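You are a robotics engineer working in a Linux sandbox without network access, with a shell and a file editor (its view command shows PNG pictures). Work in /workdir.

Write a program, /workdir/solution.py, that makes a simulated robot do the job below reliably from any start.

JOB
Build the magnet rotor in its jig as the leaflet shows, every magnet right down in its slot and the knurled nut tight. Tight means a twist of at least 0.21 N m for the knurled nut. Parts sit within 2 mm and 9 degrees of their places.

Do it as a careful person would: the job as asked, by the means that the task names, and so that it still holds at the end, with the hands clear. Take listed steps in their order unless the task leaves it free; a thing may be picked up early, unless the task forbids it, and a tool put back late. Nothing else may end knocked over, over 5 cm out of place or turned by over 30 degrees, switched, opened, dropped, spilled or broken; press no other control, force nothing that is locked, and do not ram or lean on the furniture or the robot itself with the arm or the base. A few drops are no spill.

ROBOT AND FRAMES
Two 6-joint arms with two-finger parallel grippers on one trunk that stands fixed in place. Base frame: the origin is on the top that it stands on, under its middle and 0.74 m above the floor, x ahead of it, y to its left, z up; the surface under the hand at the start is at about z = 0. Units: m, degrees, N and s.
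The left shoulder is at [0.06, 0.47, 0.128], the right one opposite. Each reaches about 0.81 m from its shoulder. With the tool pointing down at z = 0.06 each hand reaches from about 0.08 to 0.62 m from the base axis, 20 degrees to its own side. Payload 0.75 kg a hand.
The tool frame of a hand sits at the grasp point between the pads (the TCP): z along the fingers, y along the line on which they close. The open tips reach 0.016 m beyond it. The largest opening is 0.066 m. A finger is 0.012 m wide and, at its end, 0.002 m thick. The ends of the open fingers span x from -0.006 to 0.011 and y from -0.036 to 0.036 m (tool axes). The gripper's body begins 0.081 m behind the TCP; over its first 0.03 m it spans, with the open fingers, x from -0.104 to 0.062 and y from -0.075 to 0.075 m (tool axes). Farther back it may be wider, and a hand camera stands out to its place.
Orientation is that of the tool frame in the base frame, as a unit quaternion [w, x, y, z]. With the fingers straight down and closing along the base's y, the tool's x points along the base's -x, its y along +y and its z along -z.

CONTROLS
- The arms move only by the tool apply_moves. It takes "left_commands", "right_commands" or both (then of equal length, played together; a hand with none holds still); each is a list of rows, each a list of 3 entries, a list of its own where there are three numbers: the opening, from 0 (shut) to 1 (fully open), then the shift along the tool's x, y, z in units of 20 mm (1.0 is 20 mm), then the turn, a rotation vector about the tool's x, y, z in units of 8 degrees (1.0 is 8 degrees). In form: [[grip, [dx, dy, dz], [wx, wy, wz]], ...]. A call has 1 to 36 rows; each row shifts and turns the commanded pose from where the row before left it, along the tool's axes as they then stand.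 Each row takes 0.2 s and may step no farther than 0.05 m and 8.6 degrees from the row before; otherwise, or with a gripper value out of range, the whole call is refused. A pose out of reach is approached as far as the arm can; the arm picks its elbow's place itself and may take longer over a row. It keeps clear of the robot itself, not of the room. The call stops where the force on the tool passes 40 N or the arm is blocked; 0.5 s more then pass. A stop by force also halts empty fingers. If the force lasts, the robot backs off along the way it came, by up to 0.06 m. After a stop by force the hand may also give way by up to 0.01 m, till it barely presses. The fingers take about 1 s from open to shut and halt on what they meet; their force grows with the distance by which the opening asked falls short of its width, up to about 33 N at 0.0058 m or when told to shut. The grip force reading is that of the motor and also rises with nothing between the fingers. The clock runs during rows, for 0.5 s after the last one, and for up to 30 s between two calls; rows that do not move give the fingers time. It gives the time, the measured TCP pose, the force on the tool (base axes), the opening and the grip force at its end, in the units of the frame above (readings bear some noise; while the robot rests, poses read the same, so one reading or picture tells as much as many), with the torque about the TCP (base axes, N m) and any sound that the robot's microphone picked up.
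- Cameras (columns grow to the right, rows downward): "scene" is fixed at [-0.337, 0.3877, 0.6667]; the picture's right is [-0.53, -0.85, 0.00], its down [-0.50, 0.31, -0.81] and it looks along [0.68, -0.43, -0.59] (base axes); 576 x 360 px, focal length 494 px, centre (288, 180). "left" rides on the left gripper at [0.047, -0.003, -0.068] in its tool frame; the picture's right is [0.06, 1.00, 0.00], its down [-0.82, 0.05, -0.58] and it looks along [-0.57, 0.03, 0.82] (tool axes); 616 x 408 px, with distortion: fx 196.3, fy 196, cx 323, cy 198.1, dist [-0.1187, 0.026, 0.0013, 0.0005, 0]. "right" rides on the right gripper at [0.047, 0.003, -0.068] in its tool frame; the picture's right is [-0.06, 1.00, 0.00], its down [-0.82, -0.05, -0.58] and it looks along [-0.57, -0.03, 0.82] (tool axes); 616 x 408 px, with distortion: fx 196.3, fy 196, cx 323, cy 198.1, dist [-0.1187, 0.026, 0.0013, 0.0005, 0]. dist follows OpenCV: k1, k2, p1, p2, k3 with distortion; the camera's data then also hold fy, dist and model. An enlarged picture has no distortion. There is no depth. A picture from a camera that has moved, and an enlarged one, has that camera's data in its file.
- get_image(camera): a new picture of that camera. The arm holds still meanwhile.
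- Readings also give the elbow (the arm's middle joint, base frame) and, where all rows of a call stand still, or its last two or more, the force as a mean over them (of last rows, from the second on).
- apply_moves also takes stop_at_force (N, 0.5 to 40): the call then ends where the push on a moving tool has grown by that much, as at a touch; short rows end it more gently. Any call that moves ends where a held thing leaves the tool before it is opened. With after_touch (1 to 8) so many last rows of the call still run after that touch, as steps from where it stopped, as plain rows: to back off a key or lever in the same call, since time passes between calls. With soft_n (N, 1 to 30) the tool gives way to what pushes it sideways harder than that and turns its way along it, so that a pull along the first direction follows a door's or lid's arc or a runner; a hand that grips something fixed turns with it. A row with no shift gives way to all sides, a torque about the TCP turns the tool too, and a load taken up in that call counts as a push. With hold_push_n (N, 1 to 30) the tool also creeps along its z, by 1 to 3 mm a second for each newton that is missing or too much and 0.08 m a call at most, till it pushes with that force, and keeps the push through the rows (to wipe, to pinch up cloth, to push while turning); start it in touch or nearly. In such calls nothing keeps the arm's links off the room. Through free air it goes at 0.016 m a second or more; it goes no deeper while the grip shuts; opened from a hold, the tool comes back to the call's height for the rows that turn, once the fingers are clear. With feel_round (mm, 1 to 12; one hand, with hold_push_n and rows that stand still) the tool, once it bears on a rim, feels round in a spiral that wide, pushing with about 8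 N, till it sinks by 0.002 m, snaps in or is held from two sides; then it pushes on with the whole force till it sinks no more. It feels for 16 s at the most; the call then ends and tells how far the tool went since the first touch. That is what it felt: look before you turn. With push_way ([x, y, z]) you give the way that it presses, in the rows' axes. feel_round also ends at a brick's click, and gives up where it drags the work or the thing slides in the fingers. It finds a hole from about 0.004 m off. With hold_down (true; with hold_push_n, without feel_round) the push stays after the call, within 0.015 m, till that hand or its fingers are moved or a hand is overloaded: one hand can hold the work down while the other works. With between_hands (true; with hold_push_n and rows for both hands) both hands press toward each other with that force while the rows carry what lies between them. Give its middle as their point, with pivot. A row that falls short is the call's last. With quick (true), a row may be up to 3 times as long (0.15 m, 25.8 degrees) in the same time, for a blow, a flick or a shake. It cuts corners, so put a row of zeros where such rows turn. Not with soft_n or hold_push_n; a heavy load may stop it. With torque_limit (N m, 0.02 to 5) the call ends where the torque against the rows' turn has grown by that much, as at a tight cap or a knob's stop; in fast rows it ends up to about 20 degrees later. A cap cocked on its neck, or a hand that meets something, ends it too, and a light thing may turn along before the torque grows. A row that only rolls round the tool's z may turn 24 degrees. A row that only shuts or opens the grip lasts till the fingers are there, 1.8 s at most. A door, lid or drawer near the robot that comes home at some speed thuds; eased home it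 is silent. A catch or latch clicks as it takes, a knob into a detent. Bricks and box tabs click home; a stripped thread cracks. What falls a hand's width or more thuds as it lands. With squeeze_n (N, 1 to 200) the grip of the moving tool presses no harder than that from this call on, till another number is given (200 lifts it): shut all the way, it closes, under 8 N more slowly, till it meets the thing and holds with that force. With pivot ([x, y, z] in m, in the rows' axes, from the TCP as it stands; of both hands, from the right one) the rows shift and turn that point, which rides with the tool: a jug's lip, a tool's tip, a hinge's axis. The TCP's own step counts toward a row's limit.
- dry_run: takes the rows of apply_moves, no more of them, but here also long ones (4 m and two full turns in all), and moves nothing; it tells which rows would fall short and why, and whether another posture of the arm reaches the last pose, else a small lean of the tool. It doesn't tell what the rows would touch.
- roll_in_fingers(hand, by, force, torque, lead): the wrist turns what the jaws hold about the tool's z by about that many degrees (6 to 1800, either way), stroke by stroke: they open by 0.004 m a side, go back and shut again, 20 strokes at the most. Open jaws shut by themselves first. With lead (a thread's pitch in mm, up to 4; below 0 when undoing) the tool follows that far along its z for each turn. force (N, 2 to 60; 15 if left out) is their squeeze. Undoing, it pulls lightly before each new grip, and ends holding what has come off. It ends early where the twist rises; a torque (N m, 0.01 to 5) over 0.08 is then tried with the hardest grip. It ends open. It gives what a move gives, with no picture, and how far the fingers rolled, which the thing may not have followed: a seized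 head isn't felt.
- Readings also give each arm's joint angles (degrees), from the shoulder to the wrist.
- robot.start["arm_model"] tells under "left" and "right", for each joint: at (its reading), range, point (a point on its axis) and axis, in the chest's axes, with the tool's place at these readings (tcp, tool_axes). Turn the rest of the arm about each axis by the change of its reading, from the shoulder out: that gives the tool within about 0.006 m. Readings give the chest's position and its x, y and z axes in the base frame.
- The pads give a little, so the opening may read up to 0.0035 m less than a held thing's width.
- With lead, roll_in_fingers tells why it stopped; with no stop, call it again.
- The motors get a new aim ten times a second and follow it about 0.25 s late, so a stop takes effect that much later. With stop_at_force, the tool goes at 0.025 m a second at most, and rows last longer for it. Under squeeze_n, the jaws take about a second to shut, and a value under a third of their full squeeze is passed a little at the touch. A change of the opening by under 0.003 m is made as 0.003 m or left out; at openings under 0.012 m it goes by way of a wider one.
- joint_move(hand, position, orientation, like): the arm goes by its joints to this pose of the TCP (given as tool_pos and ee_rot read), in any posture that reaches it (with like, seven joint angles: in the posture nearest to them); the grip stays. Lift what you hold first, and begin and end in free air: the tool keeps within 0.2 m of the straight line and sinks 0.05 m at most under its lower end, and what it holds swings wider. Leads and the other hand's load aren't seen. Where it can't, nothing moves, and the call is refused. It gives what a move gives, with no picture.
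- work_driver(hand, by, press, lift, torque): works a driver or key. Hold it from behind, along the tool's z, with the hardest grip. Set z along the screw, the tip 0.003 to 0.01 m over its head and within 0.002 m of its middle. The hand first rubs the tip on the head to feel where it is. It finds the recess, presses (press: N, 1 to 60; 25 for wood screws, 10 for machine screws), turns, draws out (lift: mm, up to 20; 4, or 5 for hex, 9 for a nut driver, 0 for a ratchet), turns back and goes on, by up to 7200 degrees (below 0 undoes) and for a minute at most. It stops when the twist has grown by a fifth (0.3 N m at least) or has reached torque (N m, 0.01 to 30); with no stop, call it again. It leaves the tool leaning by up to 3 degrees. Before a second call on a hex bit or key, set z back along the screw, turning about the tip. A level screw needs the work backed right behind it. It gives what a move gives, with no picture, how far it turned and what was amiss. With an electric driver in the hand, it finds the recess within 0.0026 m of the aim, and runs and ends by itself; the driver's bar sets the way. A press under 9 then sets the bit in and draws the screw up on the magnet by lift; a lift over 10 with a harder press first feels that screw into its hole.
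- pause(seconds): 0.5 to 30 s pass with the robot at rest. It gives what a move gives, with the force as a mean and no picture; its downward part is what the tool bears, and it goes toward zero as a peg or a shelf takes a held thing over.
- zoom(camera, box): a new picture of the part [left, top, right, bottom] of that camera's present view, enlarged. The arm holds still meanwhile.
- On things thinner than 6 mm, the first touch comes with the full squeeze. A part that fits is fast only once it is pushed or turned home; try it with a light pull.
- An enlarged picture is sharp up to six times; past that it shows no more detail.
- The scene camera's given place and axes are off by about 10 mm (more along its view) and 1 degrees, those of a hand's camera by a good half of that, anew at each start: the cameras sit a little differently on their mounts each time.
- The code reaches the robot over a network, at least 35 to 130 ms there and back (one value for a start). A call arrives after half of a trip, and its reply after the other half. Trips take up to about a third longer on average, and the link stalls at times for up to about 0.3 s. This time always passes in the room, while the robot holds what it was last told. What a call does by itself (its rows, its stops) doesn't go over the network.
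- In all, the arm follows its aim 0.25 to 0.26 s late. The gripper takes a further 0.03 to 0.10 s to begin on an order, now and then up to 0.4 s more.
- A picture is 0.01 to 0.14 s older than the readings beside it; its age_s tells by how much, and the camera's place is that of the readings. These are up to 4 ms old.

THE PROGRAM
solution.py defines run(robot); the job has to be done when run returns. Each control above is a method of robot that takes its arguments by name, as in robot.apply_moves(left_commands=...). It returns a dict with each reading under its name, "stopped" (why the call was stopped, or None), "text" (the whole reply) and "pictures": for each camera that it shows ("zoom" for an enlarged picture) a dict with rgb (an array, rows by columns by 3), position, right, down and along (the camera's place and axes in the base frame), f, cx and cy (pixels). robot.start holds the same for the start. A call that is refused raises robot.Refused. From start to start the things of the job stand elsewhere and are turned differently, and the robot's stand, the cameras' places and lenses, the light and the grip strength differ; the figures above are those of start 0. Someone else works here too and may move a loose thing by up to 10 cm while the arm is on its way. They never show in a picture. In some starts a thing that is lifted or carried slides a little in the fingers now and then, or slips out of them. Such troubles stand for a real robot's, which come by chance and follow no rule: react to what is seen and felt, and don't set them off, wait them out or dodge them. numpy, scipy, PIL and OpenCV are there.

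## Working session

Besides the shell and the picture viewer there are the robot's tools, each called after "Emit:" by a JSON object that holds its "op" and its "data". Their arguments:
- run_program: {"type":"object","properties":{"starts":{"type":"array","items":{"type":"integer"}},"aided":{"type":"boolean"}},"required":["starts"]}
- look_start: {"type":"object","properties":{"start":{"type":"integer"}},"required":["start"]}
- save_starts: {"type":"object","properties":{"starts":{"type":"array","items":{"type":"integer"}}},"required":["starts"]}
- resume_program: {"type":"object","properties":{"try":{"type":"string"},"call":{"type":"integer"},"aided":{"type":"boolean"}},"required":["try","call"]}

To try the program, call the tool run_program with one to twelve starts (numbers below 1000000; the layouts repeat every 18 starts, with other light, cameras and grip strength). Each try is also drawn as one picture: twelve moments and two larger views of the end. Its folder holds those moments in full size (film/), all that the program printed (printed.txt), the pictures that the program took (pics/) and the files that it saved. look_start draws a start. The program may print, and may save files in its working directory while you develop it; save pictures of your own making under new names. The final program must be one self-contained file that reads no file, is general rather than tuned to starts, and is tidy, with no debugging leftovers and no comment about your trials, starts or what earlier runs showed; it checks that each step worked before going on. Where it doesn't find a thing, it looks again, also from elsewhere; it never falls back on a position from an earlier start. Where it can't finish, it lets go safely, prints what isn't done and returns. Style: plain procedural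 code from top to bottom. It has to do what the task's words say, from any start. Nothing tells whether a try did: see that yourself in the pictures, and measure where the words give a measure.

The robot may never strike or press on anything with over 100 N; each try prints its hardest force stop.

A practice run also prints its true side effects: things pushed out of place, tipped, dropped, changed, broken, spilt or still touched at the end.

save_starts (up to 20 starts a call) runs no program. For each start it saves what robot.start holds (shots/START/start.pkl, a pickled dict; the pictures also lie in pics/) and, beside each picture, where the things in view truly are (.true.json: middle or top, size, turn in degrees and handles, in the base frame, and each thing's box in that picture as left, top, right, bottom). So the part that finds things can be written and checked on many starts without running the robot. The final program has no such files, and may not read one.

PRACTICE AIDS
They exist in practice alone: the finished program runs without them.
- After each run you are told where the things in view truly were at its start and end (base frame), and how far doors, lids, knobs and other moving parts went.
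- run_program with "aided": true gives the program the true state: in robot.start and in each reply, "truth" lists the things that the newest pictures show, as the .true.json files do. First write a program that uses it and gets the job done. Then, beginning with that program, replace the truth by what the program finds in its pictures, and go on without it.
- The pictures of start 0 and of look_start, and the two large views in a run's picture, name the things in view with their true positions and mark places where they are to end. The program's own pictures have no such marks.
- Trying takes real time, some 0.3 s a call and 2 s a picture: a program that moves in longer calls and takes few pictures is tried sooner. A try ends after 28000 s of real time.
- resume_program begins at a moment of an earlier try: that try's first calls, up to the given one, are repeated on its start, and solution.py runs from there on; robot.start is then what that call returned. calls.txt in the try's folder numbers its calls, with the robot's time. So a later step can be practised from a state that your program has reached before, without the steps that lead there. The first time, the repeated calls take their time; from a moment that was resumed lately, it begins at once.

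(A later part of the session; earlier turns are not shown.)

```bash
cd /workdir; ls; ls dev dev/s runs
```

```text
dev
m1.png
m2.png
m3.png
m4.png
mont.py
pics
runs
shots
solution.py
start0
dev:
an2.py
an6.py
an6b.py
an7.py
an8.py
base0.py
exp1.py
exp10.py
exp2.py
exp3.py
exp4.py
exp5.py
exp6.py
exp7.py
exp8.py
exp9.py
kin0.py
meas1.py
meas2.py
meas3.py
meas4.py
ml.py
pl.py
s
vis0.py

dev/s:
a_geom.py
b_arm.py
c_move.py

runs:
001_start0
003_start0
004_start0
005_start0
006_start0
006_start5
007_start0
008_start0
009_start0
009_start1
009_start2
010_start0
010_start18
011_start3
011_start8
012_start13
012_start8
013_start13
```

```bash
cd /workdir/dev/s; cat a_geom.py b_arm.py c_move.py
```

```text
"""Build the magnet rotor in its jig.

Lengths are in mm and angles in degrees, except for joint angles (radians).
Poses are 4 x 4 matrices. The hand cameras measure every part by fitting its
edges; the arms' readings are corrected by a calibration made on the jig.
"""
import cv2
import numpy as np
from numpy.linalg import inv, norm
from scipy.optimize import least_squares
from scipy.spatial.transform import Rotation

STATE = {}
ARMS = {}


# ---------------------------------------------------------------- geometry

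def pose(turn=None, place=(0, 0, 0)):
    T = np.eye(4)
    if turn is not None:
        T[:3, :3] = turn
    T[:3, 3] = place
    return T


def rot(vector):
    return cv2.Rodrigues(np.array(vector, float))[0]


def rotvec(R):
    return Rotation.from_matrix(R[:3, :3]).as_rotvec()


def rx(angle):
    return pose(rot([np.radians(angle), 0, 0]))


def ry(angle):
    return pose(rot([0, np.radians(angle), 0]))


def rz(angle):
    return pose(rot([0, 0, np.radians(angle)]))


def at(x=0, y=0, z=0):
    return pose(None, (x, y, z))


def twist(x):
    return pose(rot(x[:3]), x[3:6])


def apply(T, points):
    return np.asarray(points, float) @ T[:3, :3].T + T[:3, 3]


def unit(v):
    return np.asarray(v, float) / (norm(v) + 1e-12)


def angle_between(a, b):
    return np.degrees(np.arccos(np.clip(unit(a) @ unit(b), -1, 1)))


def turn_size(A, B):
    return np.degrees(norm(rotvec(inv(A) @ B)))


def nearest_turn(R):
    u, _, v = np.linalg.svd(np.array(R, float))
    return u @ v


def turn_onto(a, b):
    """The smallest turn that takes direction a to direction b."""
    return pose(rot(unit(np.cross(a, b)) * np.radians(angle_between(a, b))))


def between(A, B, share):
    R = A[:3, :3] @ rot(rotvec(inv(A) @ B) * share)
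    return pose(R, A[:3, 3] + share * (B[:3, 3] - A[:3, 3]))


def heading(T):
    return np.degrees(np.arctan2(T[1, 0], T[0, 0]))


# ---------------------------------------------------------------- the arms

JOINTS = [0, 1, 3, 4, 5, 6]
DOWN = ry(180)
TIP = np.array([3.5, 0, 15.5])
FRICTION = np.radians([0.08, 0.8, 0.2, 0.04, 0.15, 0.2])


def quaternion_pose(place, quaternion):
    w, x, y, z = quaternion
    return pose(Rotation.from_quat([x, y, z, w]).as_matrix(), 1000 * np.array(place))


def picture_pose(picture):
    axes = np.array([picture["right"], picture["down"], picture["along"]]).T
    return pose(nearest_turn(axes), 1000 * np.array(picture["position"]))


def forward(arm, q):
    """The tool pose that the motors read at joint angles q, and its Jacobian."""
    T, axes, points = arm["chest"], [], []
    for point, axis, change in zip(arm["points"], arm["axes"], q - arm["zero"]):
        axes.append(T[:3, :3] @ axis)
        points.append(apply(T, point))
        R = rot(axis * change)
        T = T @ pose(R, point - R @ point)
    T = T @ arm["tool"]
    return T, np.vstack([np.transpose(axes), np.cross(axes, T[:3, 3] - np.array(points)).T])


def pose_error(goal, T):
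    return np.r_[rotvec(goal[:3, :3] @ T[:3, :3].T), goal[:3, 3] - T[:3, 3]]


def inverse(arm, goal, q):
    """Joint angles near q for a read pose, or None where it is out of reach."""
    weight = np.array([200, 200, 200, 1, 1, 1.0])
    for _ in range(25):
        T, J = forward(arm, q)
        error, J = pose_error(goal, T) * weight, J * weight[:, None]
        if norm(error) < 0.005:
            return q
        step = np.linalg.solve(J.T @ J + np.eye(6), J.T @ error)
        q = q + step / max(1, abs(step).max() / 0.5)
    return None


def note(reply):
    """Take over the readings of a reply."""
    STATE["reply"] = reply
    for hand, arm in ARMS.items():
        arm["read"] = quaternion_pose(reply[hand + "_tool_pos"], reply[hand + "_ee_rot"])
        q = np.radians(reply[hand + "_joint angles"])[JOINTS]
        T, J = forward(arm, q)
        weight = np.array([1000, 1000, 1000, 20, 20, 20.0])
        J = J * weight[:, None]
        error = pose_error(arm["read"], T) * weight
        arm["q"] = q + np.linalg.solve(J.T @ J + 1000 ** 2 * np.eye(6), J.T @ error)
        arm["width"] = 1000 * reply[hand + "_gripper_width"]
    return reply


def set_up(robot):
    start = robot.start
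    STATE["robot"] = robot
    for hand in ("left", "right"):
        model, picture = start["arm_model"][hand], start["pictures"][hand]
        read = quaternion_pose(start[hand + "_tool_pos"], start[hand + "_ee_rot"])
        ARMS[hand] = dict(
            hand=hand,
            chest=pose(nearest_turn(np.transpose(start["chest axes"])),
                       1000 * np.array(start["chest position"])),
            points=1000 * np.array(model["point"])[JOINTS],
            axes=[unit(model["axis"][j]) for j in JOINTS],
            zero=np.radians(model["at"])[JOINTS],
            limits=np.radians(model["range"])[JOINTS],
            tool=pose(nearest_turn(np.transpose(model["tool_axes"])), 1000 * np.array(model["tcp"])),
            lens={key: picture[key] for key in ("f", "fy", "cx", "cy", "dist")},
            size=picture["rgb"].shape[1::-1],
            mount=inv(read) @ picture_pose(picture),
            base=np.eye(4), offsets=np.zeros(6), command=read, grip=1.0, load=0.0)
    note(start)


def rows_through(arm, commands):
    """Rows that lead through read poses, rounded as the robot rounds them."""
    rows, T = [], arm["command"]
    for goal in commands:
        first, step = T, inv(T) @ goal
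        count = int(max(1, np.ceil(norm(step[:3, 3]) / 40), np.ceil(turn_size(T, goal) / 8.2)))
        for i in range(count):
            step = inv(T) @ between(first, goal, (i + 1) / count)
            shift = np.round(step[:3, 3], 1)
            turn = np.round(np.degrees(rotvec(step)) / 0.04) * 0.04
            T = T @ pose(rot(np.radians(turn)), shift)
            rows.append(([float(arm["grip"]), (shift / 20).tolist(), (turn / 8).tolist()], T))
    return rows


def send(arm, commands, **options):
    """Play read poses; False if the robot stopped on the way."""
    rows = rows_through(arm, commands)
    for i in range(0, len(rows), 36):
        part = rows[i:i + 36]
        reply = note(STATE["robot"].apply_moves(
            **{arm["hand"] + "_commands": [row for row, _ in part]}, **options))
        arm["command"] = part[-1][1]
        if reply["stopped"]:
            arm["command"] = arm["read"]
            return False
    return True


def joint_move(arm, T):
    x, y, z, w = Rotation.from_matrix(T[:3, :3]).as_quat()
    note(STATE["robot"].joint_move(hand=arm["hand"], position=(T[:3, 3] / 1000).tolist(),
                                   orientation=[w, x, y, z]))
    arm["command"] = T


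def tool_pose(arm, q=None):
    """Where the tool truly is, by the calibration."""
    return arm["base"] @ forward(arm, (arm["q"] if q is None else q) + arm["offsets"])[0]


def joints_for(arm, T, near=None):
    """Joint readings that put the tool at the true pose T, or None."""
    goal = inv(arm["base"]) @ T
    if near is None:
        shoulder = apply(arm["chest"], arm["points"][1])
        way = goal[:2, 3] - 200 * goal[:2, 2] - shoulder[:2]
        q = np.radians([0, 10, 80, 0, 85, 0])
        q[0] = arm["axes"][0][2] * np.arctan2(way[1], way[0])
        rolled = [q + [0, 0, 0, 0, 0, roll] for roll in np.arange(-3, 3.1, 0.75)]
        q = inverse(arm, goal, min(rolled, key=lambda q: turn_size(forward(arm, q)[0], goal)))
    else:
        q = inverse(arm, goal, near + arm["offsets"])
    if q is None:
        return None
    q = q - arm["offsets"]
    if near is None:
        q[5] = (q[5] + np.pi) % (2 * np.pi) - np.pi
    low = np.maximum(arm["limits"][:, 0] + 0.06, np.radians([-170, -70, 26, -100, 12, -180]))
    high = np.minimum(arm["limits"][:, 1] - 0.06, np.radians([170, 90, 155, 100, 130, 180]))
    return q if (low < q).all() and (q < high).all() else None


def sag(arm, q):
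    """By how much the joints' aims must lead to bear the arm's weight."""
    lever = forward(arm, q)[1][5]
    return np.radians([0, 0.0026, 0.001, 0, 0, 0]) * lever * (1 + 0.9 * arm["load"])


def play(arm, path, still=1, **options):
    """Follow joint readings, leading each joint against its weight and friction."""
    last, commands = arm["q"], []
    for q in path:
        lead = np.clip((q - arm["q"]) * 2, -FRICTION, FRICTION)
        commands.append(forward(arm, q + sag(arm, q) + lead)[0])
    return send(arm, commands + commands[-1:] * still, **options)


def straight_path(arm, T, step):
    first, q, path = tool_pose(arm), arm["q"], []
    count = int(max(norm(T[:3, 3] - first[:3, 3]) / step, turn_size(first, T) / 7)) + 1
    for i in range(count):
        q = joints_for(arm, between(first, T, (i + 1) / count), q)
        if q is None:
            return None
        path.append(q)
    return path


def move(arm, T, step=25, still=1, **options):
    """Go straight to the true pose T; False if that is out of reach or blocked."""
    path = straight_path(arm, T, step)
    return path is not None and play(arm, path, still, **options)


def swing(arm, T, still=1):
    """Go by the joints to the true pose T, through free air."""
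    q, first = joints_for(arm, T), arm["q"]
    if q is None:
        return False
    here = tool_pose(arm)
    count = int(max(norm(T[:3, 3] - here[:3, 3]) / 25, abs(q - first).max() / 0.11)) + 2
    shares = (1 - np.cos(np.pi * np.arange(1, count + 1) / count)) / 2
    shares = (shares + np.arange(1, count + 1) / count) / 2
    return play(arm, [first + (q - first) * share for share in shares], still)
```

```bash
cd /workdir/dev; cat vis0.py; cat base0.py; cat ml.py
```

```text
import numpy as np, cv2, pickle
from scipy.optimize import least_squares
from base0 import *
def arc(r,z,a0=0,a1=360,step=1.0,c=(0,0)):
    n=max(3,int(np.radians(abs(a1-a0))*30/step))
    a=np.radians(a0+(np.arange(n)+.5)*(a1-a0)/n)
    return np.c_[c[0]+r*np.cos(a),c[1]+r*np.sin(a),0*a+z,-np.sin(a),np.cos(a),0*a]
def line(p,q,n=10,m=0.1):
    p=np.array(p,float);q=np.array(q,float);t=np.linspace(m,1-m,n)[:,None]
    return np.c_[p+t*(q-p),np.tile((q-p)/np.linalg.norm(q-p),(n,1))]
def rect(cx,cy,lx,ly,z,n=10):
    c=[(cx+sx*lx/2,cy+sy*ly/2,z) for sx,sy in((1,-1),(1,1),(-1,1),(-1,-1))]
    return np.vstack([line(c[i],c[(i+1)%4],n) for i in range(4)])
def dd(r,fl,z,n=12):
    a=np.degrees(np.arcsin(fl/2/r));x=np.sqrt(r*r-fl*fl/4)
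    t=np.linspace(-.85,.85,n)*np.radians(a)
    A=np.c_[r*np.cos(t),r*np.sin(t),0*t+z,-np.sin(t),np.cos(t),0*t]
    B=A*[-1,-1,1,-1,-1,1]
    return np.vstack([A,B,line((x,fl/2,z),(-x,fl/2,z),n),line((-x,-fl/2,z),(x,-fl/2,z),n)])
def turned(E,R): return np.c_[E[:,:3]@R.T,E[:,3:]@R.T]
def proj(pic,T,E):
    P=E[:,:3]@T[:3,:3].T+T[:3,3];t=E[:,3:6]@T[:3,:3].T
    uv=P[:,:2]/P[:,2:]
    d=t[:,:2]-uv*t[:,2:];d/=np.linalg.norm(d,axis=1)[:,None]+1e-12
    return uv*pic['f']+[pic['cx']-.5,pic['cy']-.5],np.c_[d[:,1],-d[:,0]]
def prep(pic,s=0.8):
    return cv2.GaussianBlur(np.sqrt(pic['rgb'].astype(np.float32)+4)*16,(0,0),s)
def search(im,uv,n,R):
    s=np.arange(-R-1,R+1.01,0.5);t=np.c_[-n[:,1],n[:,0]]
    prof=0
    for k in(-1.5,0,1.5):
        q=(uv[:,None]+s[None,:,None]*n[:,None]+k*t[:,None]).astype(np.float32)
        prof=prof+cv2.remap(im,q[...,0],q[...,1],cv2.INTER_LINEAR,borderMode=cv2.BORDER_REPLICATE)/3
    g=np.linalg.norm(prof[:,2:]-prof[:,:-2],axis=2);s=s[1:-1]
    pk=(g[:,1:-1]>=g[:,:-2])&(g[:,1:-1]>g[:,2:])
    sc=np.where(pk,g[:,1:-1]*np.exp(-.5*(s[1:-1]/(R*.7))**2),0);j=sc.argmax(1)+1;i=np.arange(len(uv))
    a,b,c=g[i,j-1],g[i,j],g[i,j+1]
    off=s[j]+.5*np.clip(.5*(a-c)/np.minimum(a-2*b+c,-1e-6),-1,1)
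    ok=(sc.max(1)>0)&(b>2.5)&(uv[:,0]>3)&(uv[:,1]>3)&(uv[:,0]<im.shape[1]-4)&(uv[:,1]<im.shape[0]-4)
    return off,ok,b
def coarse(pic,im,T,E,R=150,yaws=(0,),scales=(1,)):
    k=3;small=cv2.GaussianBlur(cv2.resize(im,None,fx=1/k,fy=1/k,interpolation=cv2.INTER_AREA),(0,0),1.0)
    gx=cv2.Sobel(small,-1,1,0);gy=cv2.Sobel(small,-1,0,1)
    G=[np.minimum(np.linalg.norm(gx*np.cos(a)+gy*np.sin(a),axis=2),60)-np.minimum(np.linalg.norm(-gx*np.sin(a)+gy*np.cos(a),axis=2),60) for a in np.arange(8)*np.pi/8]
    r=R//k;pad=2*r+400
    G=[np.pad(g,pad) for g in G];best=(-1e9,)
    for y in yaws:
      for s in scales:
        T1=T@pose(Rz(y));T1[:3,3]*=s
        uv,n=proj(pic,T1,E);b=np.round(np.arctan2(n[:,1],n[:,0])/(np.pi/8)).astype(int)%8
        q=np.round((uv+.5)/k-.5).astype(int)+pad;acc=0
        for (x,yy),bb in zip(q,b):
            if r<=x<G[0].shape[1]-r-1 and r<=yy<G[0].shape[0]-r-1: acc=acc+G[bb][yy-r:yy+r+1,x-r:x+r+1]
        j=np.unravel_index(acc.argmax(),acc.shape)
        if acc[j]>best[0]: best=(acc[j],T1,(j[1]-r)*k,(j[0]-r)*k)
    _,T1,dx,dy=best
    p=T1[:3,3];p2=p+np.array([dx,dy,0])*p[2]/pic['f']
    w=np.cross(p,p2)/np.linalg.norm(p)/np.linalg.norm(p2)
    return pose(rot(w))@T1
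def delta(x): return pose(rot(x[:3]),x[3:6])
def joint_fit(pics,Ts,model,par,free,Rs=(10,6,4,3,2,2),prior=0.0):
    par=dict(par);ims=[prep(p) for p in pics];Ts=list(Ts)
    for R in Rs:
        obs=[]
        for p,im,T in zip(pics,ims,Ts):
            eye=inv(T)[:3,3];E=model(par,eye);uv,n=proj(p,T,E);off,ok,b=search(im,uv,n,R)
            if E.shape[1]>6: ok&=E[:,6]>0
            obs.append((uv+off[:,None]*n,n,ok,eye))
        def res(x):
            q=dict(par);q.update({k:par[k]+x[6*len(Ts)+i] for i,k in enumerate(free)});out=[]
            for i,(p,T,(tg,n,ok,eye)) in enumerate(zip(pics,Ts,obs)):
                uv,_=proj(p,T@delta(x[6*i:6*i+6]),model(q,eye));out.append(((uv-tg)*n).sum(1)[ok])
                out.append(x[6*i:6*i+3]*(prior+1))
            return np.concatenate(out)
        s=least_squares(res,np.zeros(6*len(Ts)+len(free)),loss='cauchy',f_scale=R/6,max_nfev=8,x_scale='jac')
        Ts=[T@delta(s.x[6*i:6*i+6]) for i,T in enumerate(Ts)]
        par.update({k:par[k]+s.x[6*len(Ts)+i] for i,k in enumerate(free)})
    print('med res',np.median(abs(s.fun)).round(3),{k:round(par[k],3) for k in free})
    return Ts,par
def draw(pic,T,E,k=1,col=(255,0,0),im=None):
    if im is None: im=cv2.resize(pic['rgb'],None,fx=k,fy=k,interpolation=cv2.INTER_CUBIC)
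    if E.shape[1]>6: E=E[E[:,6]>0]
    uv,_=proj(pic,T,E)
    for u in (uv+.5)*k-.5:
        if abs(u).max()<3000: cv2.circle(im,(int(u[0]*16),int(u[1]*16)),14,col,-1,cv2.LINE_AA,4)
    return im
def cam_mm(pic):
    C=cam_pose(pic);C[:3,3]*=1000;return C
def chamfered(lx,ly,lz,c):
    V=[]
    for sx in(-1,1):
        for sy in(-1,1):
            for sz in(-1,1):
                for k in range(3):
                    v=np.array([lx,ly,lz])/2-c;v[k]+=c;V.append(v*[sx,sy,sz])
    return np.array(V)
def hull_idx(V,eye):
    d=V.mean(0)-eye;d/=np.linalg.norm(d);a=np.cross(d,[.3,.5,.81]);a/=np.linalg.norm(a);b=np.cross(d,a)
    Q=V-eye;uv=np.c_[Q@a,Q@b]/(Q@d)[:,None]
    return cv2.convexHull((uv*1000).astype(np.float32),returnPoints=False)[:,0]
def hull_edges(V,V0,eye,step=1.0):
    h=hull_idx(V0,eye);E=[]
    for i,j in zip(h,np.roll(h,-1)):
        n=int(np.linalg.norm(V0[i]-V0[j])/step)
        if n>=2:E.append(line(V[i],V[j],n,.5/n+.02))
    return np.vstack(E)
def flag(E,f=None): return np.c_[E[:,:6],np.ones(len(E)) if f is None else f]
def prism(r,z0,z1,fl=None,r1=None,n=40):
    a=np.arange(n)*2*np.pi/n;r1=r if r1 is None else r1;k=(r-r1)/(z1-z0)
    P=np.c_[np.cos(a),np.sin(a),0*a+k,0*a+r*np.cos(np.pi/n)+k*z0]
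    P=np.vstack([P,[0,0,1,z1],[0,0,-1,-z0]])
    if fl:P=np.vstack([P,[0,1,0,fl/2],[0,-1,0,fl/2]])
    return P
def hidden(X,eye,solids,eps=0.06):
    out=np.zeros(len(X),bool);D=eye-X
    for P in solids:
        a=X@P[:,:3].T-P[:,3]+eps;b=D@P[:,:3].T;b=np.where(abs(b)<1e-9,1e-9,b);t=-a/b
        lo=np.where(b<0,t,0).max(1).clip(0);hi=np.where(b>0,t,1).min(1).clip(max=1)
        out|=lo<hi
    return out
def sil(r,z0,z1,eye,n=10,fl=None):
    a=np.arctan2(eye[1],eye[0]);d=np.arccos(r/np.hypot(*eye[:2]));E=[]
    for s in(-1,1):
        x,y=r*np.cos(a+s*d),r*np.sin(a+s*d)
        if fl and abs(y)>fl/2: y=np.sign(y)*fl/2;x=np.sign(x)*np.sqrt(r*r-y*y)
        E.append(line((x,y,z0),(x,y,z1),n))
    return np.vstack(E)
def joint_fit2(pics,Ts,model,solids,par,free,Rs=(10,6,4,3,2,2),prior=0.0,same=None):
    par=dict(par);ims=[prep(p) for p in pics];Ts=list(Ts);same=same or list(range(len(Ts)));nT=max(same)+1
    for R in Rs:
        obs=[]
        for p,im,k in zip(pics,ims,same):
            T=Ts[k];eye=inv(T)[:3,3];E=model(par,eye);uv,n=proj(p,T,E);off,ok,b=search(im,uv,n,R)
            ok&=~hidden(E[:,:3],eye,solids(par));obs.append((uv+off[:,None]*n,n,ok,eye))
        def r1(i,x6,q):
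            tg,n,ok,eye=obs[i];uv,_=proj(pics[i],Ts[same[i]]@delta(x6),model(q,eye));return((uv-tg)*n).sum(1)[ok]
        J=[];r=[]
        for i in range(len(pics)):
            r0=r1(i,np.zeros(6),par);Ji=np.zeros((len(r0),6*nT+len(free)))
            for k in range(6):Ji[:,6*same[i]+k]=(r1(i,np.eye(6)[k]*1e-4,par)-r0)/1e-4
            for k,f in enumerate(free):Ji[:,6*nT+k]=(r1(i,np.zeros(6),{**par,f:par[f]+1e-4})-r0)/1e-4
            J.append(Ji);r.append(r0)
        J=np.vstack(J);r=np.concatenate(r);x=np.zeros(J.shape[1])
        P=np.diag(([prior**2+1]*3+[1e-3]*3)*nT+[.3]*len(free))
        for it in range(10):
            e=r+J@x;w=1/(1+(e/(R/5))**2);x=-np.linalg.solve(J.T@(J*w[:,None])+P,J.T@(w*r))
        Ts=[T@delta(x[6*i:6*i+6]) for i,T in enumerate(Ts)];par.update({k:par[k]+x[6*nT+i] for i,k in enumerate(free)})
    print('med res',np.median(abs(e)).round(3),{k:round(float(par[k]),2) for k in free})
    return Ts,par
def visE(model,solids,par,T):
    eye=inv(T)[:3,3];E=model(par,eye);return E[~hidden(E[:,:3],eye,solids(par))]
def fit(pic,im,T,model,solids,Rs=(8,5,3,2,2),prior=1.0):
    for R in Rs:
        eye=inv(T)[:3,3];E=model(eye);E=E[~hidden(E[:,:3],eye,solids)]
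        uv,n=proj(pic,T,E);off,ok,b=search(im,uv,n,R)
        X=E[ok,:3];P=X@T[:3,:3].T+T[:3,3];n=n[ok]
        g=np.c_[n,-(n*P[:,:2]).sum(1)/P[:,2]]*pic['f']/P[:,2:]@T[:3,:3]
        J=np.c_[np.cross(X,g),g];r=-off[ok];x=np.zeros(6)
        for it in range(6):
            e=r+J@x;w=1/(1+(e/(R/5))**2);x=-np.linalg.solve(J.T@(J*w[:,None])+np.diag([prior**2]*3+[1e-3]*3),J.T@(w*r))
        T=T@delta(x)
    return T,np.median(abs(e))
_jig=np.vstack([arc(21,28,step=2),dd(7.16,9.2,28),rect(0,0,110,80,6.3,25),rect(0,-32,62.1,9.2,8.3)])
JIG=(lambda eye:_jig,[prism(21,8,28)])
def chain(model):
    return np.array(model['point'])[[0,1,3,4,5,6]]*1000,np.array(model['axis'])[[0,1,3,4,5,6]],np.radians(np.array(model['at'])[[0,1,3,4,5,6]]),pose(np.array(model['tool_axes']).T,np.array(model['tcp'])*1000)
def fk(ch,q,jac=False):
    P,A,q0,M=ch;T=pose(None,[0,0,128]);ax=[];pt=[]
    for p,a,d in zip(P,A,q-q0):
        a=a/np.linalg.norm(a);ax.append(T[:3,:3]@a);pt.append(T[:3,:3]@p+T[:3,3]);R=rot(a*d);T=T@pose(R,p-R@p)
    T=T@M
    if jac:
        ax=np.array(ax);return T,np.vstack([ax.T,np.cross(ax,T[:3,3]-np.array(pt)).T])
    return T
def ik(ch,T,q):
    for i in range(8):
        F,J=fk(ch,q,True);q=q+np.linalg.solve(J,np.r_[rotvec(T[:3,:3]@F[:3,:3].T),T[:3,3]-F[:3,3]])
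    return q
def mm(T):
    T=T.copy();T[:3,3]*=1000;return T
def joints(e): return np.radians(np.array(e['read'][e['h']+'_joint angles'])[[0,1,3,4,5,6]])
import numpy as np, cv2, pickle, time
from scipy.spatial.transform import Rotation
S = {}
def pose(R=None, p=(0,0,0)):
    T=np.eye(4)
    if R is not None: T[:3,:3]=R
    T[:3,3]=p
    return T
def rot(v): return Rotation.from_rotvec(np.asarray(v,float)).as_matrix()
def rotvec(R): return Rotation.from_matrix(R).as_rotvec()
def Rx(a): return rot([np.radians(a),0,0])
def Ry(a): return rot([0,np.radians(a),0])
def Rz(a): return rot([0,0,np.radians(a)])
DOWN=np.diag([-1.,1,-1])
inv=np.linalg.inv
def read_pose(r,h):
    q=r[h+'_ee_rot']; return pose(Rotation.from_quat([q[1],q[2],q[3],q[0]]).as_matrix(), r[h+'_tool_pos'])
def cam_pose(p):
    R=np.array([p['right'],p['down'],p['along']]).T
    u,_,v=np.linalg.svd(R); return pose(u@v,p['position'])
def note(r):
    S['last']=r
    for h in ('left','right'):
        S[h]['pose']=read_pose(r,h)
    return r
def init(robot):
    S['robot']=robot; s=robot.start; S['log']=[]
    for h in ('left','right'):
        T=read_pose(s,h); p=s['pictures'][h]
        S[h]=dict(cmd=T.copy(),pose=T,grip=1.0,mount=inv(T)@cam_pose(p),lens={k:v for k,v in p.items() if k!='rgb'})
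    S['last']=s
def rows_to(A,B,grip,step=0.03,turn=8.0,nmin=1):
    d=B[:3,3]-A[:3,3]; w=rotvec(A[:3,:3].T@B[:3,:3])
    n=int(max(nmin,np.ceil(np.linalg.norm(d)/step),np.ceil(np.degrees(np.linalg.norm(w))/turn)))
    rows=[]
    for i in range(n):
        R=A[:3,:3]@rot(w*i/n)
        rows.append([float(grip),(R.T@d/n/0.02).tolist(),(np.degrees(w)/n/8).tolist()])
    return rows
def move(h,Ts,grip=None,step=0.03,turn=8.0,still=0,nmin=1,**kw):
    a=S[h]
    if grip is not None: a['grip']=grip
    if not isinstance(Ts,list): Ts=[Ts]
    rows=[];A=a['cmd']
    for B in Ts:
        rows+=rows_to(A,B,a['grip'],step,turn,nmin);A=B
    rows+=[[float(a['grip']),[0,0,0],[0,0,0]]]*still
    for i in range(0,len(rows),36):
        r=note(S['robot'].apply_moves(**{h+'_commands':rows[i:i+36]},**kw))
        if r['stopped']:
            print('STOPPED',r['stopped']); a['cmd']=a['pose'].copy(); return r
    a['cmd']=A.copy()
    return r
def jmove(h,T):
    q=Rotation.from_matrix(T[:3,:3]).as_quat()
    r=note(S['robot'].joint_move(hand=h,position=T[:3,3].tolist(),orientation=[q[3],q[0],q[1],q[2]]))
    S[h]['cmd']=T.copy(); return r
def zoom_at(h,P,rad,tag=''):
    a=S[h];C=inv(a['pose']@a['mount']);L=a['lens']
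    c=C[:3,:3]@np.array(P)+C[:3,3]
    k=np.random.RandomState(0).randn(200,3);k/=np.linalg.norm(k,axis=1)[:,None]
    K=np.array([[L['f'],0,L['cx']],[0,L['fy'],L['cy']],[0,0,1]])
    uv=cv2.projectPoints(c+k*rad,np.zeros(3),np.zeros(3),K,np.array(L['dist'],float))[0][:,0]
    lo=np.clip(uv.min(0),0,[600,390]);hi=np.clip(uv.max(0),lo+10,[616,408])
    r=S['robot'].zoom(camera=h,box=[int(lo[0]),int(lo[1]),int(hi[0]),int(hi[1])])
    p=r['pictures']['zoom']
    S['log'].append(dict(tag=tag,h=h,pic=p,pose=a['pose'].copy(),cmd=a['cmd'].copy(),read={k:v for k,v in S['last'].items() if k not in('pictures','text')},box=(lo,hi),truth=r.get('truth')))
    return p
def dump(name='log.pkl'):
    pickle.dump(dict(log=S['log'],left=S['left'],right=S['right'],arm_model=S['robot'].start.get('arm_model')),open(name,'wb'))
def zoom_box(h,box,tag):
    a=S[h];r=S['robot'].zoom(camera=h,box=box);p=r['pictures']['zoom']
    S['log'].append(dict(tag=tag,h=h,pic=p,pose=a['pose'].copy(),cmd=a['cmd'].copy(),read={k:v for k,v in S['last'].items() if k not in('pictures','text')},truth=r.get('truth')))
    return p
def rec(h,tag):
    a=S[h];S['log'].append(dict(tag=tag,h=h,pic=None,pose=a['pose'].copy(),cmd=a['cmd'].copy(),read={k:v for k,v in S['last'].items() if k not in('pictures','text')}))
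def sh(T,d):
    T=T.copy();T[:3,3]+=np.array(d)/1000;return T
import sys,pickle,numpy as np
from PIL import Image, ImageDraw
def montage(ims,labels,out,cols=3,scale=1.0):
    ims=[Image.fromarray(np.asarray(i).astype(np.uint8)) for i in ims]
    if scale!=1: ims=[i.resize((int(i.width*scale),int(i.height*scale)),Image.LANCZOS) for i in ims]
    w=max(i.width for i in ims);h=max(i.height for i in ims)
    cols=min(cols,len(ims));rows=(len(ims)+cols-1)//cols
    M=Image.new('RGB',(w*cols,h*rows))
    for k,i in enumerate(ims):
        M.paste(i,((k%cols)*w,(k//cols)*h))
        ImageDraw.Draw(M).text(((k%cols)*w+3,(k//cols)*h+3),labels[k],fill=(255,255,0))
    M.save(out)
if __name__=='__main__':
    L=pickle.load(open(sys.argv[1]+'/log.pkl','rb'))['log']
    sel=sys.argv[2].split(',')
    idx=[i for i,e in enumerate(L) if e['tag'] in sel or str(i) in sel]
    montage([L[i]['pic']['rgb'] for i in idx],['%d %s f=%d'%(i,L[i]['tag'],L[i]['pic']['f']) for i in idx],sys.argv[3],int(sys.argv[4]) if len(sys.argv)>4 else 3,float(sys.argv[5]) if len(sys.argv)>5 else 1)
```

View /workdir/start0/pics/000_scene.png

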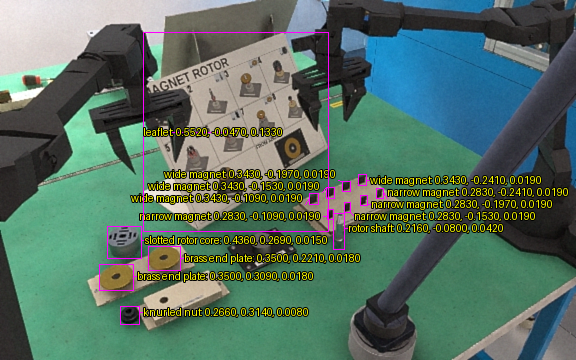

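View /workdir/start0/pics/000_left.png

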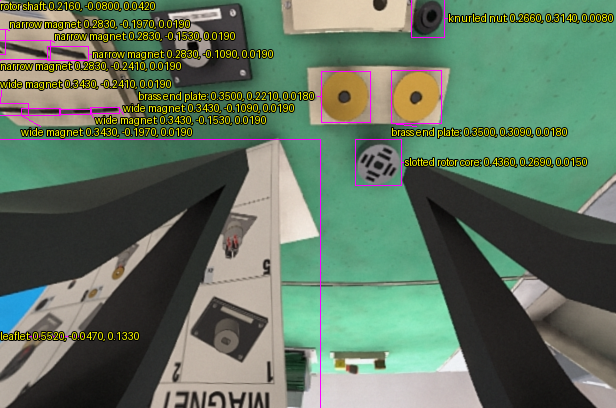

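View /workdir/start0/pics/000_right.png

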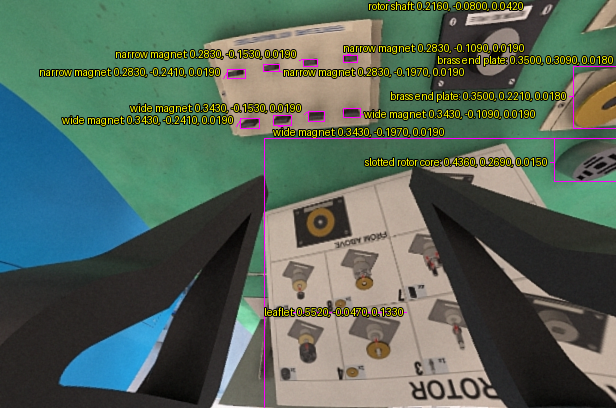

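```bash
cd /workdir/dev; cat an6.py an6b.py meas4.py exp9.py exp6.py; ls ../shots/0 ../shots/0/pics
```

```text
from vis0 import *
import sys
np.set_printoptions(linewidth=200,suppress=True,formatter={'float':'{:7.2f}'.format})
D=pickle.load(open(sys.argv[1]+'/log.pkl','rb'));L=D['log']
J=[e for e in L if e['tag']=='J'][0]['J']*1000
W=pose(Rz(-90),[J[0],J[1],0]);out=[];ims=[]
for h in('left','right'):
  ch=chain(D['arm_model'][h]);M=mm(D[h]['mount'])
  for i,e in enumerate(L):
    if e['tag']!='cal' or e['h']!=h:continue
    p=e['pic'];im=prep(p);best=None
    T=coarse(p,im,inv(cam_mm(p))@W,JIG[0](0),scales=(.88,.92,.96,1,1.04),yaws=(-6,-3,0,3,6),R=150)
    T,r=fit(p,im,T,*JIG,Rs=(12,10,8,5,3,2,2))
    q=ik(ch,cam_mm(p)@inv(M),joints(e));qc=ik(ch,mm(e['cmd']),q)
    print(h,i,'%.2f'%r,(W@inv(T)@inv(M))[:3,3]-(cam_mm(p)@inv(M))[:3,3])
    out.append(dict(h=h,T=T,r=r,q=q,qc=qc,i=i));ims.append(draw(p,T,JIG[0](0)))
pickle.dump((out,W),open(sys.argv[1]+'/fits.pkl','wb'))
from ml import montage
montage(ims,[str(o['i']) for o in out],'../m1.png',9,.3)
from vis0 import *
import sys
np.set_printoptions(linewidth=200,suppress=True,formatter={'float':'{:7.2f}'.format})
D=pickle.load(open(sys.argv[1]+'/log.pkl','rb'));out,W=pickle.load(open(sys.argv[1]+'/fits.pkl','rb'))
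def grav(ch,q):
    T,J=fk(ch,q,True);P,A,q0,M=ch
    # torque by a mass at the hand and one at the elbow
    c=T[:3,3]-T[:3,2]*120;Jc=J[3:]+np.cross(J[:3].T,c-T[:3,3]).T
    return -Jc[2]/300
for h in('left','right'):
  ch=chain(D['arm_model'][h]);M=mm(D[h]['mount']);O=[o for o in out if o['h']==h and o['r']<.115]
  for o in O:o['g']=grav(ch,o['q']);o['s']=np.tanh((o['qc']-o['q'])*57.3*10)
  for mode in('d','dw','dwg','dwgk','dwgb','dwgbk'):
    def res(x,split=False):
        r=[]
        for o in O:
            q=o['q']+x[:6]
            if 'g' in mode:q=q+x[18:24]*o['g']
            if 'b' in mode:q=q+x[24:30]*o['s']
            if 'k' in mode:q=q+x[30:36]*(o['q']-O[0]['q'])
            Wj=W@delta(x[12:18]) if 'w' in mode else W
            E=inv(Wj)@fk(ch,q)@M@delta(x[6:12])@o['T']
            r.append(np.r_[rotvec(E[:3,:3])*57.3,E[:3,3]])
        r=np.array(r)
        if split:return r
        return np.r_[(r/[.15,.15,.1,.2,.2,.2]).ravel(),x[:6]*10,x[6:9]*50,x[9:12]/5,x[12:15]*2000,x[15:18]*[.5,.5,.5],x[18:]*30]
    s=least_squares(res,np.zeros(36),loss='soft_l1',x_scale='jac');x=s.x
    print(h,mode,len(O),'rms',res(x,True).std(0));print('  d',x[:6]*57.3,'mount',x[6:9]*57.3,x[9:12],'W',x[12:15]*57.3,x[15:18]);print('  g',x[18:24]*57.3,'b',x[24:30]*57.3,'k',x[30:]*100)
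from vis0 import *
from ml import montage
np.set_printoptions(linewidth=200,suppress=True,formatter={'float':'{:7.2f}'.format})
def fing(p,w):
    E=[]
    for s in(-1,1):
        y=w/2+p['y0'];A=np.array([p['a'],y,0]);B=np.array([-p['a'],y,0]);C=A+[0,p['t'],0]
        e=np.vstack([line(A,B,30),line(B,B+np.array([p['bx'],p['by'],-1])*22,40,.05),line(C,C+np.array([p['cx'],p['cy'],-1])*12,40,.05),line(A,C,4,.3)])
        E.append(e*[1,s,1,1,s,1])
    return np.vstack(E)
P0=dict(a=4.95,y0=0,t=1.6,bx=-.3,by=.05,cx=.4,cy=.3)
ims=[]
for run,h,corr in(('005_start0','left',None),('005_start0','right',None),('009_start1','left',[.15,.33,.31,-1.15,-6.44,5.22]),('009_start1','right',[-.21,.02,.1,-1.06,1.39,-.62])):
    D=pickle.load(open('../runs/%s/log.pkl'%run,'rb'));L=[e for e in D['log'] if e['tag'] in('tip','fing') and e['h']==h and e['read'][h+'_gripper_width']>.004];M=mm(D[h]['mount'])
    e=L[0];p=e['pic'];par=dict(P0)
    T=coarse(p,prep(p),inv(M)@pose(None,[3,0,10]),fing(par,66.1),scales=np.arange(.85,1.15,.01),yaws=(-1,0,1),R=90)
    K=list(par)
    for R in(20,14,10,8,6,4,3,2,2):
        obs=[]
        for e in L:
            w=e['read'][h+'_gripper_width']*1000;uv,n=proj(e['pic'],T,fing(par,w));off,ok,b=search(prep(e['pic']),uv,n,R);obs.append((e['pic'],w,uv+off[:,None]*n,n,ok))
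        def res(x):
            q={k:par[k]+x[6+i] for i,k in enumerate(K)}
            return np.concatenate([((proj(p,T@delta(x),fing(q,w))[0]-tg)*n).sum(1)[ok] for p,w,tg,n,ok in obs]+[x[:3]*30,x[6:]*1])
        s=least_squares(res,np.zeros(6+len(K)),loss='cauchy',f_scale=R/5,x_scale='jac',max_nfev=15);T=T@delta(s.x);par={k:par[k]+s.x[6+i] for i,k in enumerate(K)}
    P0=par
    print(run,h,np.median(abs(s.fun)).round(3),{k:round(float(v),3) for k,v in par.items()})
    F=M@T;print('  tips in tool (nominal mount)',np.degrees(rotvec(F[:3,:3])),F[:3,3],'camera in tip frame',inv(T)[:3,3])
    if corr:F=M@delta(np.r_[np.radians(corr[:3]),corr[3:]])@T;print('  tips in tool (bundle mount)',np.degrees(rotvec(F[:3,:3])),F[:3,3])
    ims+=[draw(e['pic'],T,fing(par,e['read'][h+'_gripper_width']*1000)) for e in L[:2]+L[-1:]]
montage(ims,['']*20,'../m1.png',3,.6)
import pickle,time
def aim(arm,T,point,tol=.25,log=None):
    goal=apply(T,point);c=inverse(arm,arm['command'],arm['q'])
    c[1:3]=(arm['q']+sag(arm,arm['q']))[1:3]
    for i in range(25):
        F,J=forward(arm,arm['q']);p=apply(F,point);J=J[3:]+np.cross(J[:3].T,p-F[:3,3]).T
        P=np.eye(3)-np.outer(J[:,1],[0,0,1])/J[2,1];e=(P@(goal-p))[:2];A=(P@J)[:2]
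        if log is not None:log.append(np.r_[e,p[2]-goal[2]])
        if norm(e)<tol and i:break
        d=np.linalg.solve(A[:,3:5],e)
        c[3]+=.7*d[0]
        size=abs(d[1])*norm(A[:,4]);u=np.sign(d[1])
        if size>.8:c[4]=arm['q'][4]+d[1]+u*np.radians(.15)
        else:c[4]=arm['q'][4]+np.clip(4*d[1],-np.radians(.28),np.radians(.28))
        c[2]=arm['q'][2]+sag(arm,arm['q'])[2]+np.sign(A[:,2]@A[:,4])*np.clip(3*d[1],-np.radians(.25),np.radians(.25))
        send(arm,[forward(arm,c)[0]]*(2 if size>.8 else 5))
    c[2]=arm['q'][2]+sag(arm,arm['q'])[2];c[4]=arm['q'][4]
    return c,i
def run(robot):
    np.set_printoptions(linewidth=200,suppress=True,formatter={'float':'{:6.2f}'.format})
    set_up(robot);rs=np.random.RandomState(int(ARMS['left']['read'][0,3]));out=[]
    L,R=ARMS['left'],ARMS['right']
    joint_move(R,at(200,-330,200)@DOWN);joint_move(L,at(200,330,200)@DOWN)
    for arm,sg,R0 in((L,1,rz(90)),(R,-1,rx(25)@rz(90))):
        for k in range(10):
            T=at(rs.uniform(220,300),rs.uniform(40,100),135)@R0@DOWN;point=[3,0,35];t0=STATE['reply']['time'];log=[]
            assert swing(arm,at(0,0,40)@T);move(arm,T,step=10)
            t1=STATE['reply']['time'];c,n=aim(arm,at(0,0,-3)@T,point,log=log);t2=STATE['reply']['time']
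            q0=arm['q'].copy();goal=apply(at(0,0,-3)@T,point)
            J=forward(arm,q0)[1];c[1]=q0[1]+sag(arm,q0)[1]+FRICTION[1]-8/J[5,1]
            c0=inverse(arm,arm['command'],q0);send(arm,[forward(arm,c0+(c-c0)*s)[0] for s in(.5,.65,.8,.9,1,1)])
            F,J=forward(arm,arm['q']);p=apply(F,point);J=J[3:]+np.cross(J[:3].T,p-F[:3,3]).T;P=np.eye(3)-np.outer(J[:,1],[0,0,1])/J[2,1]
            print(arm['hand'],'n',n,'t %.1f'%(t2-t1),'first',log[0],'last',log[-1],'after',(P@(goal-p))[:2],'%.1f'%(p[2]-goal[2]),'dq',np.degrees(arm['q']-q0),'tilt %.2f'%turn_size(F,T));out.append(np.array(log))
            move(arm,at(0,0,30)@T)
        swing(arm,at(200,330*sg,200)@DOWN)
    pickle.dump(out,open('log.pkl','wb'))
def run(robot):
    init(robot)
    pl=[t for t in robot.start['truth'] if 'plate' in t['name']] if isinstance(robot.start['truth'],list) else None
    p=min(pl,key=lambda t:t['centre'][1])['centre'];J=np.array([p[0]-.06,p[1]-.171,0.02]);print(J)
    jmove('right',pose(DOWN,[0.15,-0.36,0.2]))
    jmove('left',pose(DOWN,[0.15,0.36,0.2]))
    rs=np.random.RandomState(1)
    for h,sg in (('left',1),('right',-1)):
        jmove(h,pose(Rz(90*sg)@DOWN,[0.2,0.5*sg-0.15*sg,0.14]))
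        for g in (1,0.5,0.15):
            move(h,S[h]['cmd'],grip=g,still=5)
            zoom_box(h,[190,120,460,300],'fing')
            for s in ((-1,1) if g>0.2 else (0,)):
                P=(S[h]['pose']@[0,s*g*0.033,0.004,1])[:3];zoom_at(h,P,0.022,'tip')
        move(h,S[h]['cmd'],grip=1,still=3)
        jmove(h,pose(DOWN,J+[0,0,.14]))
        for i,yaw in enumerate(np.r_[np.linspace(0,110,8),np.linspace(110,-190,20),np.linspace(-190,0,8)]):
            R=rot(np.r_[rs.uniform(-.25,.25,2),0])@Rz(yaw*sg)@Ry(rs.uniform(0,20))@DOWN
            d=rs.uniform(.03,.14) if i%3 else .0
            P=J+[0,0,.1+d]+np.r_[rs.uniform(-.04,.04,2),0]-R[:,2]*[1,1,0]*(d+.06)+R[:,0]*[1,1,0]*(d+.05)*.4
            r=move(h,pose(R,P),still=2);S['log'].append(dict(tag='J',J=J,pic=None));zoom_at(h,J,0.06,'cal')
        jmove(h,pose(DOWN,[0.15,0.36*sg,0.2]))
    dump()
../shots/0:
pics
start.pkl

../shots/0/pics:
000_left.json
000_left.png
000_left.true.json
000_right.json
000_right.png
000_right.true.json
000_scene.json
000_scene.png
000_scene.true.json
```

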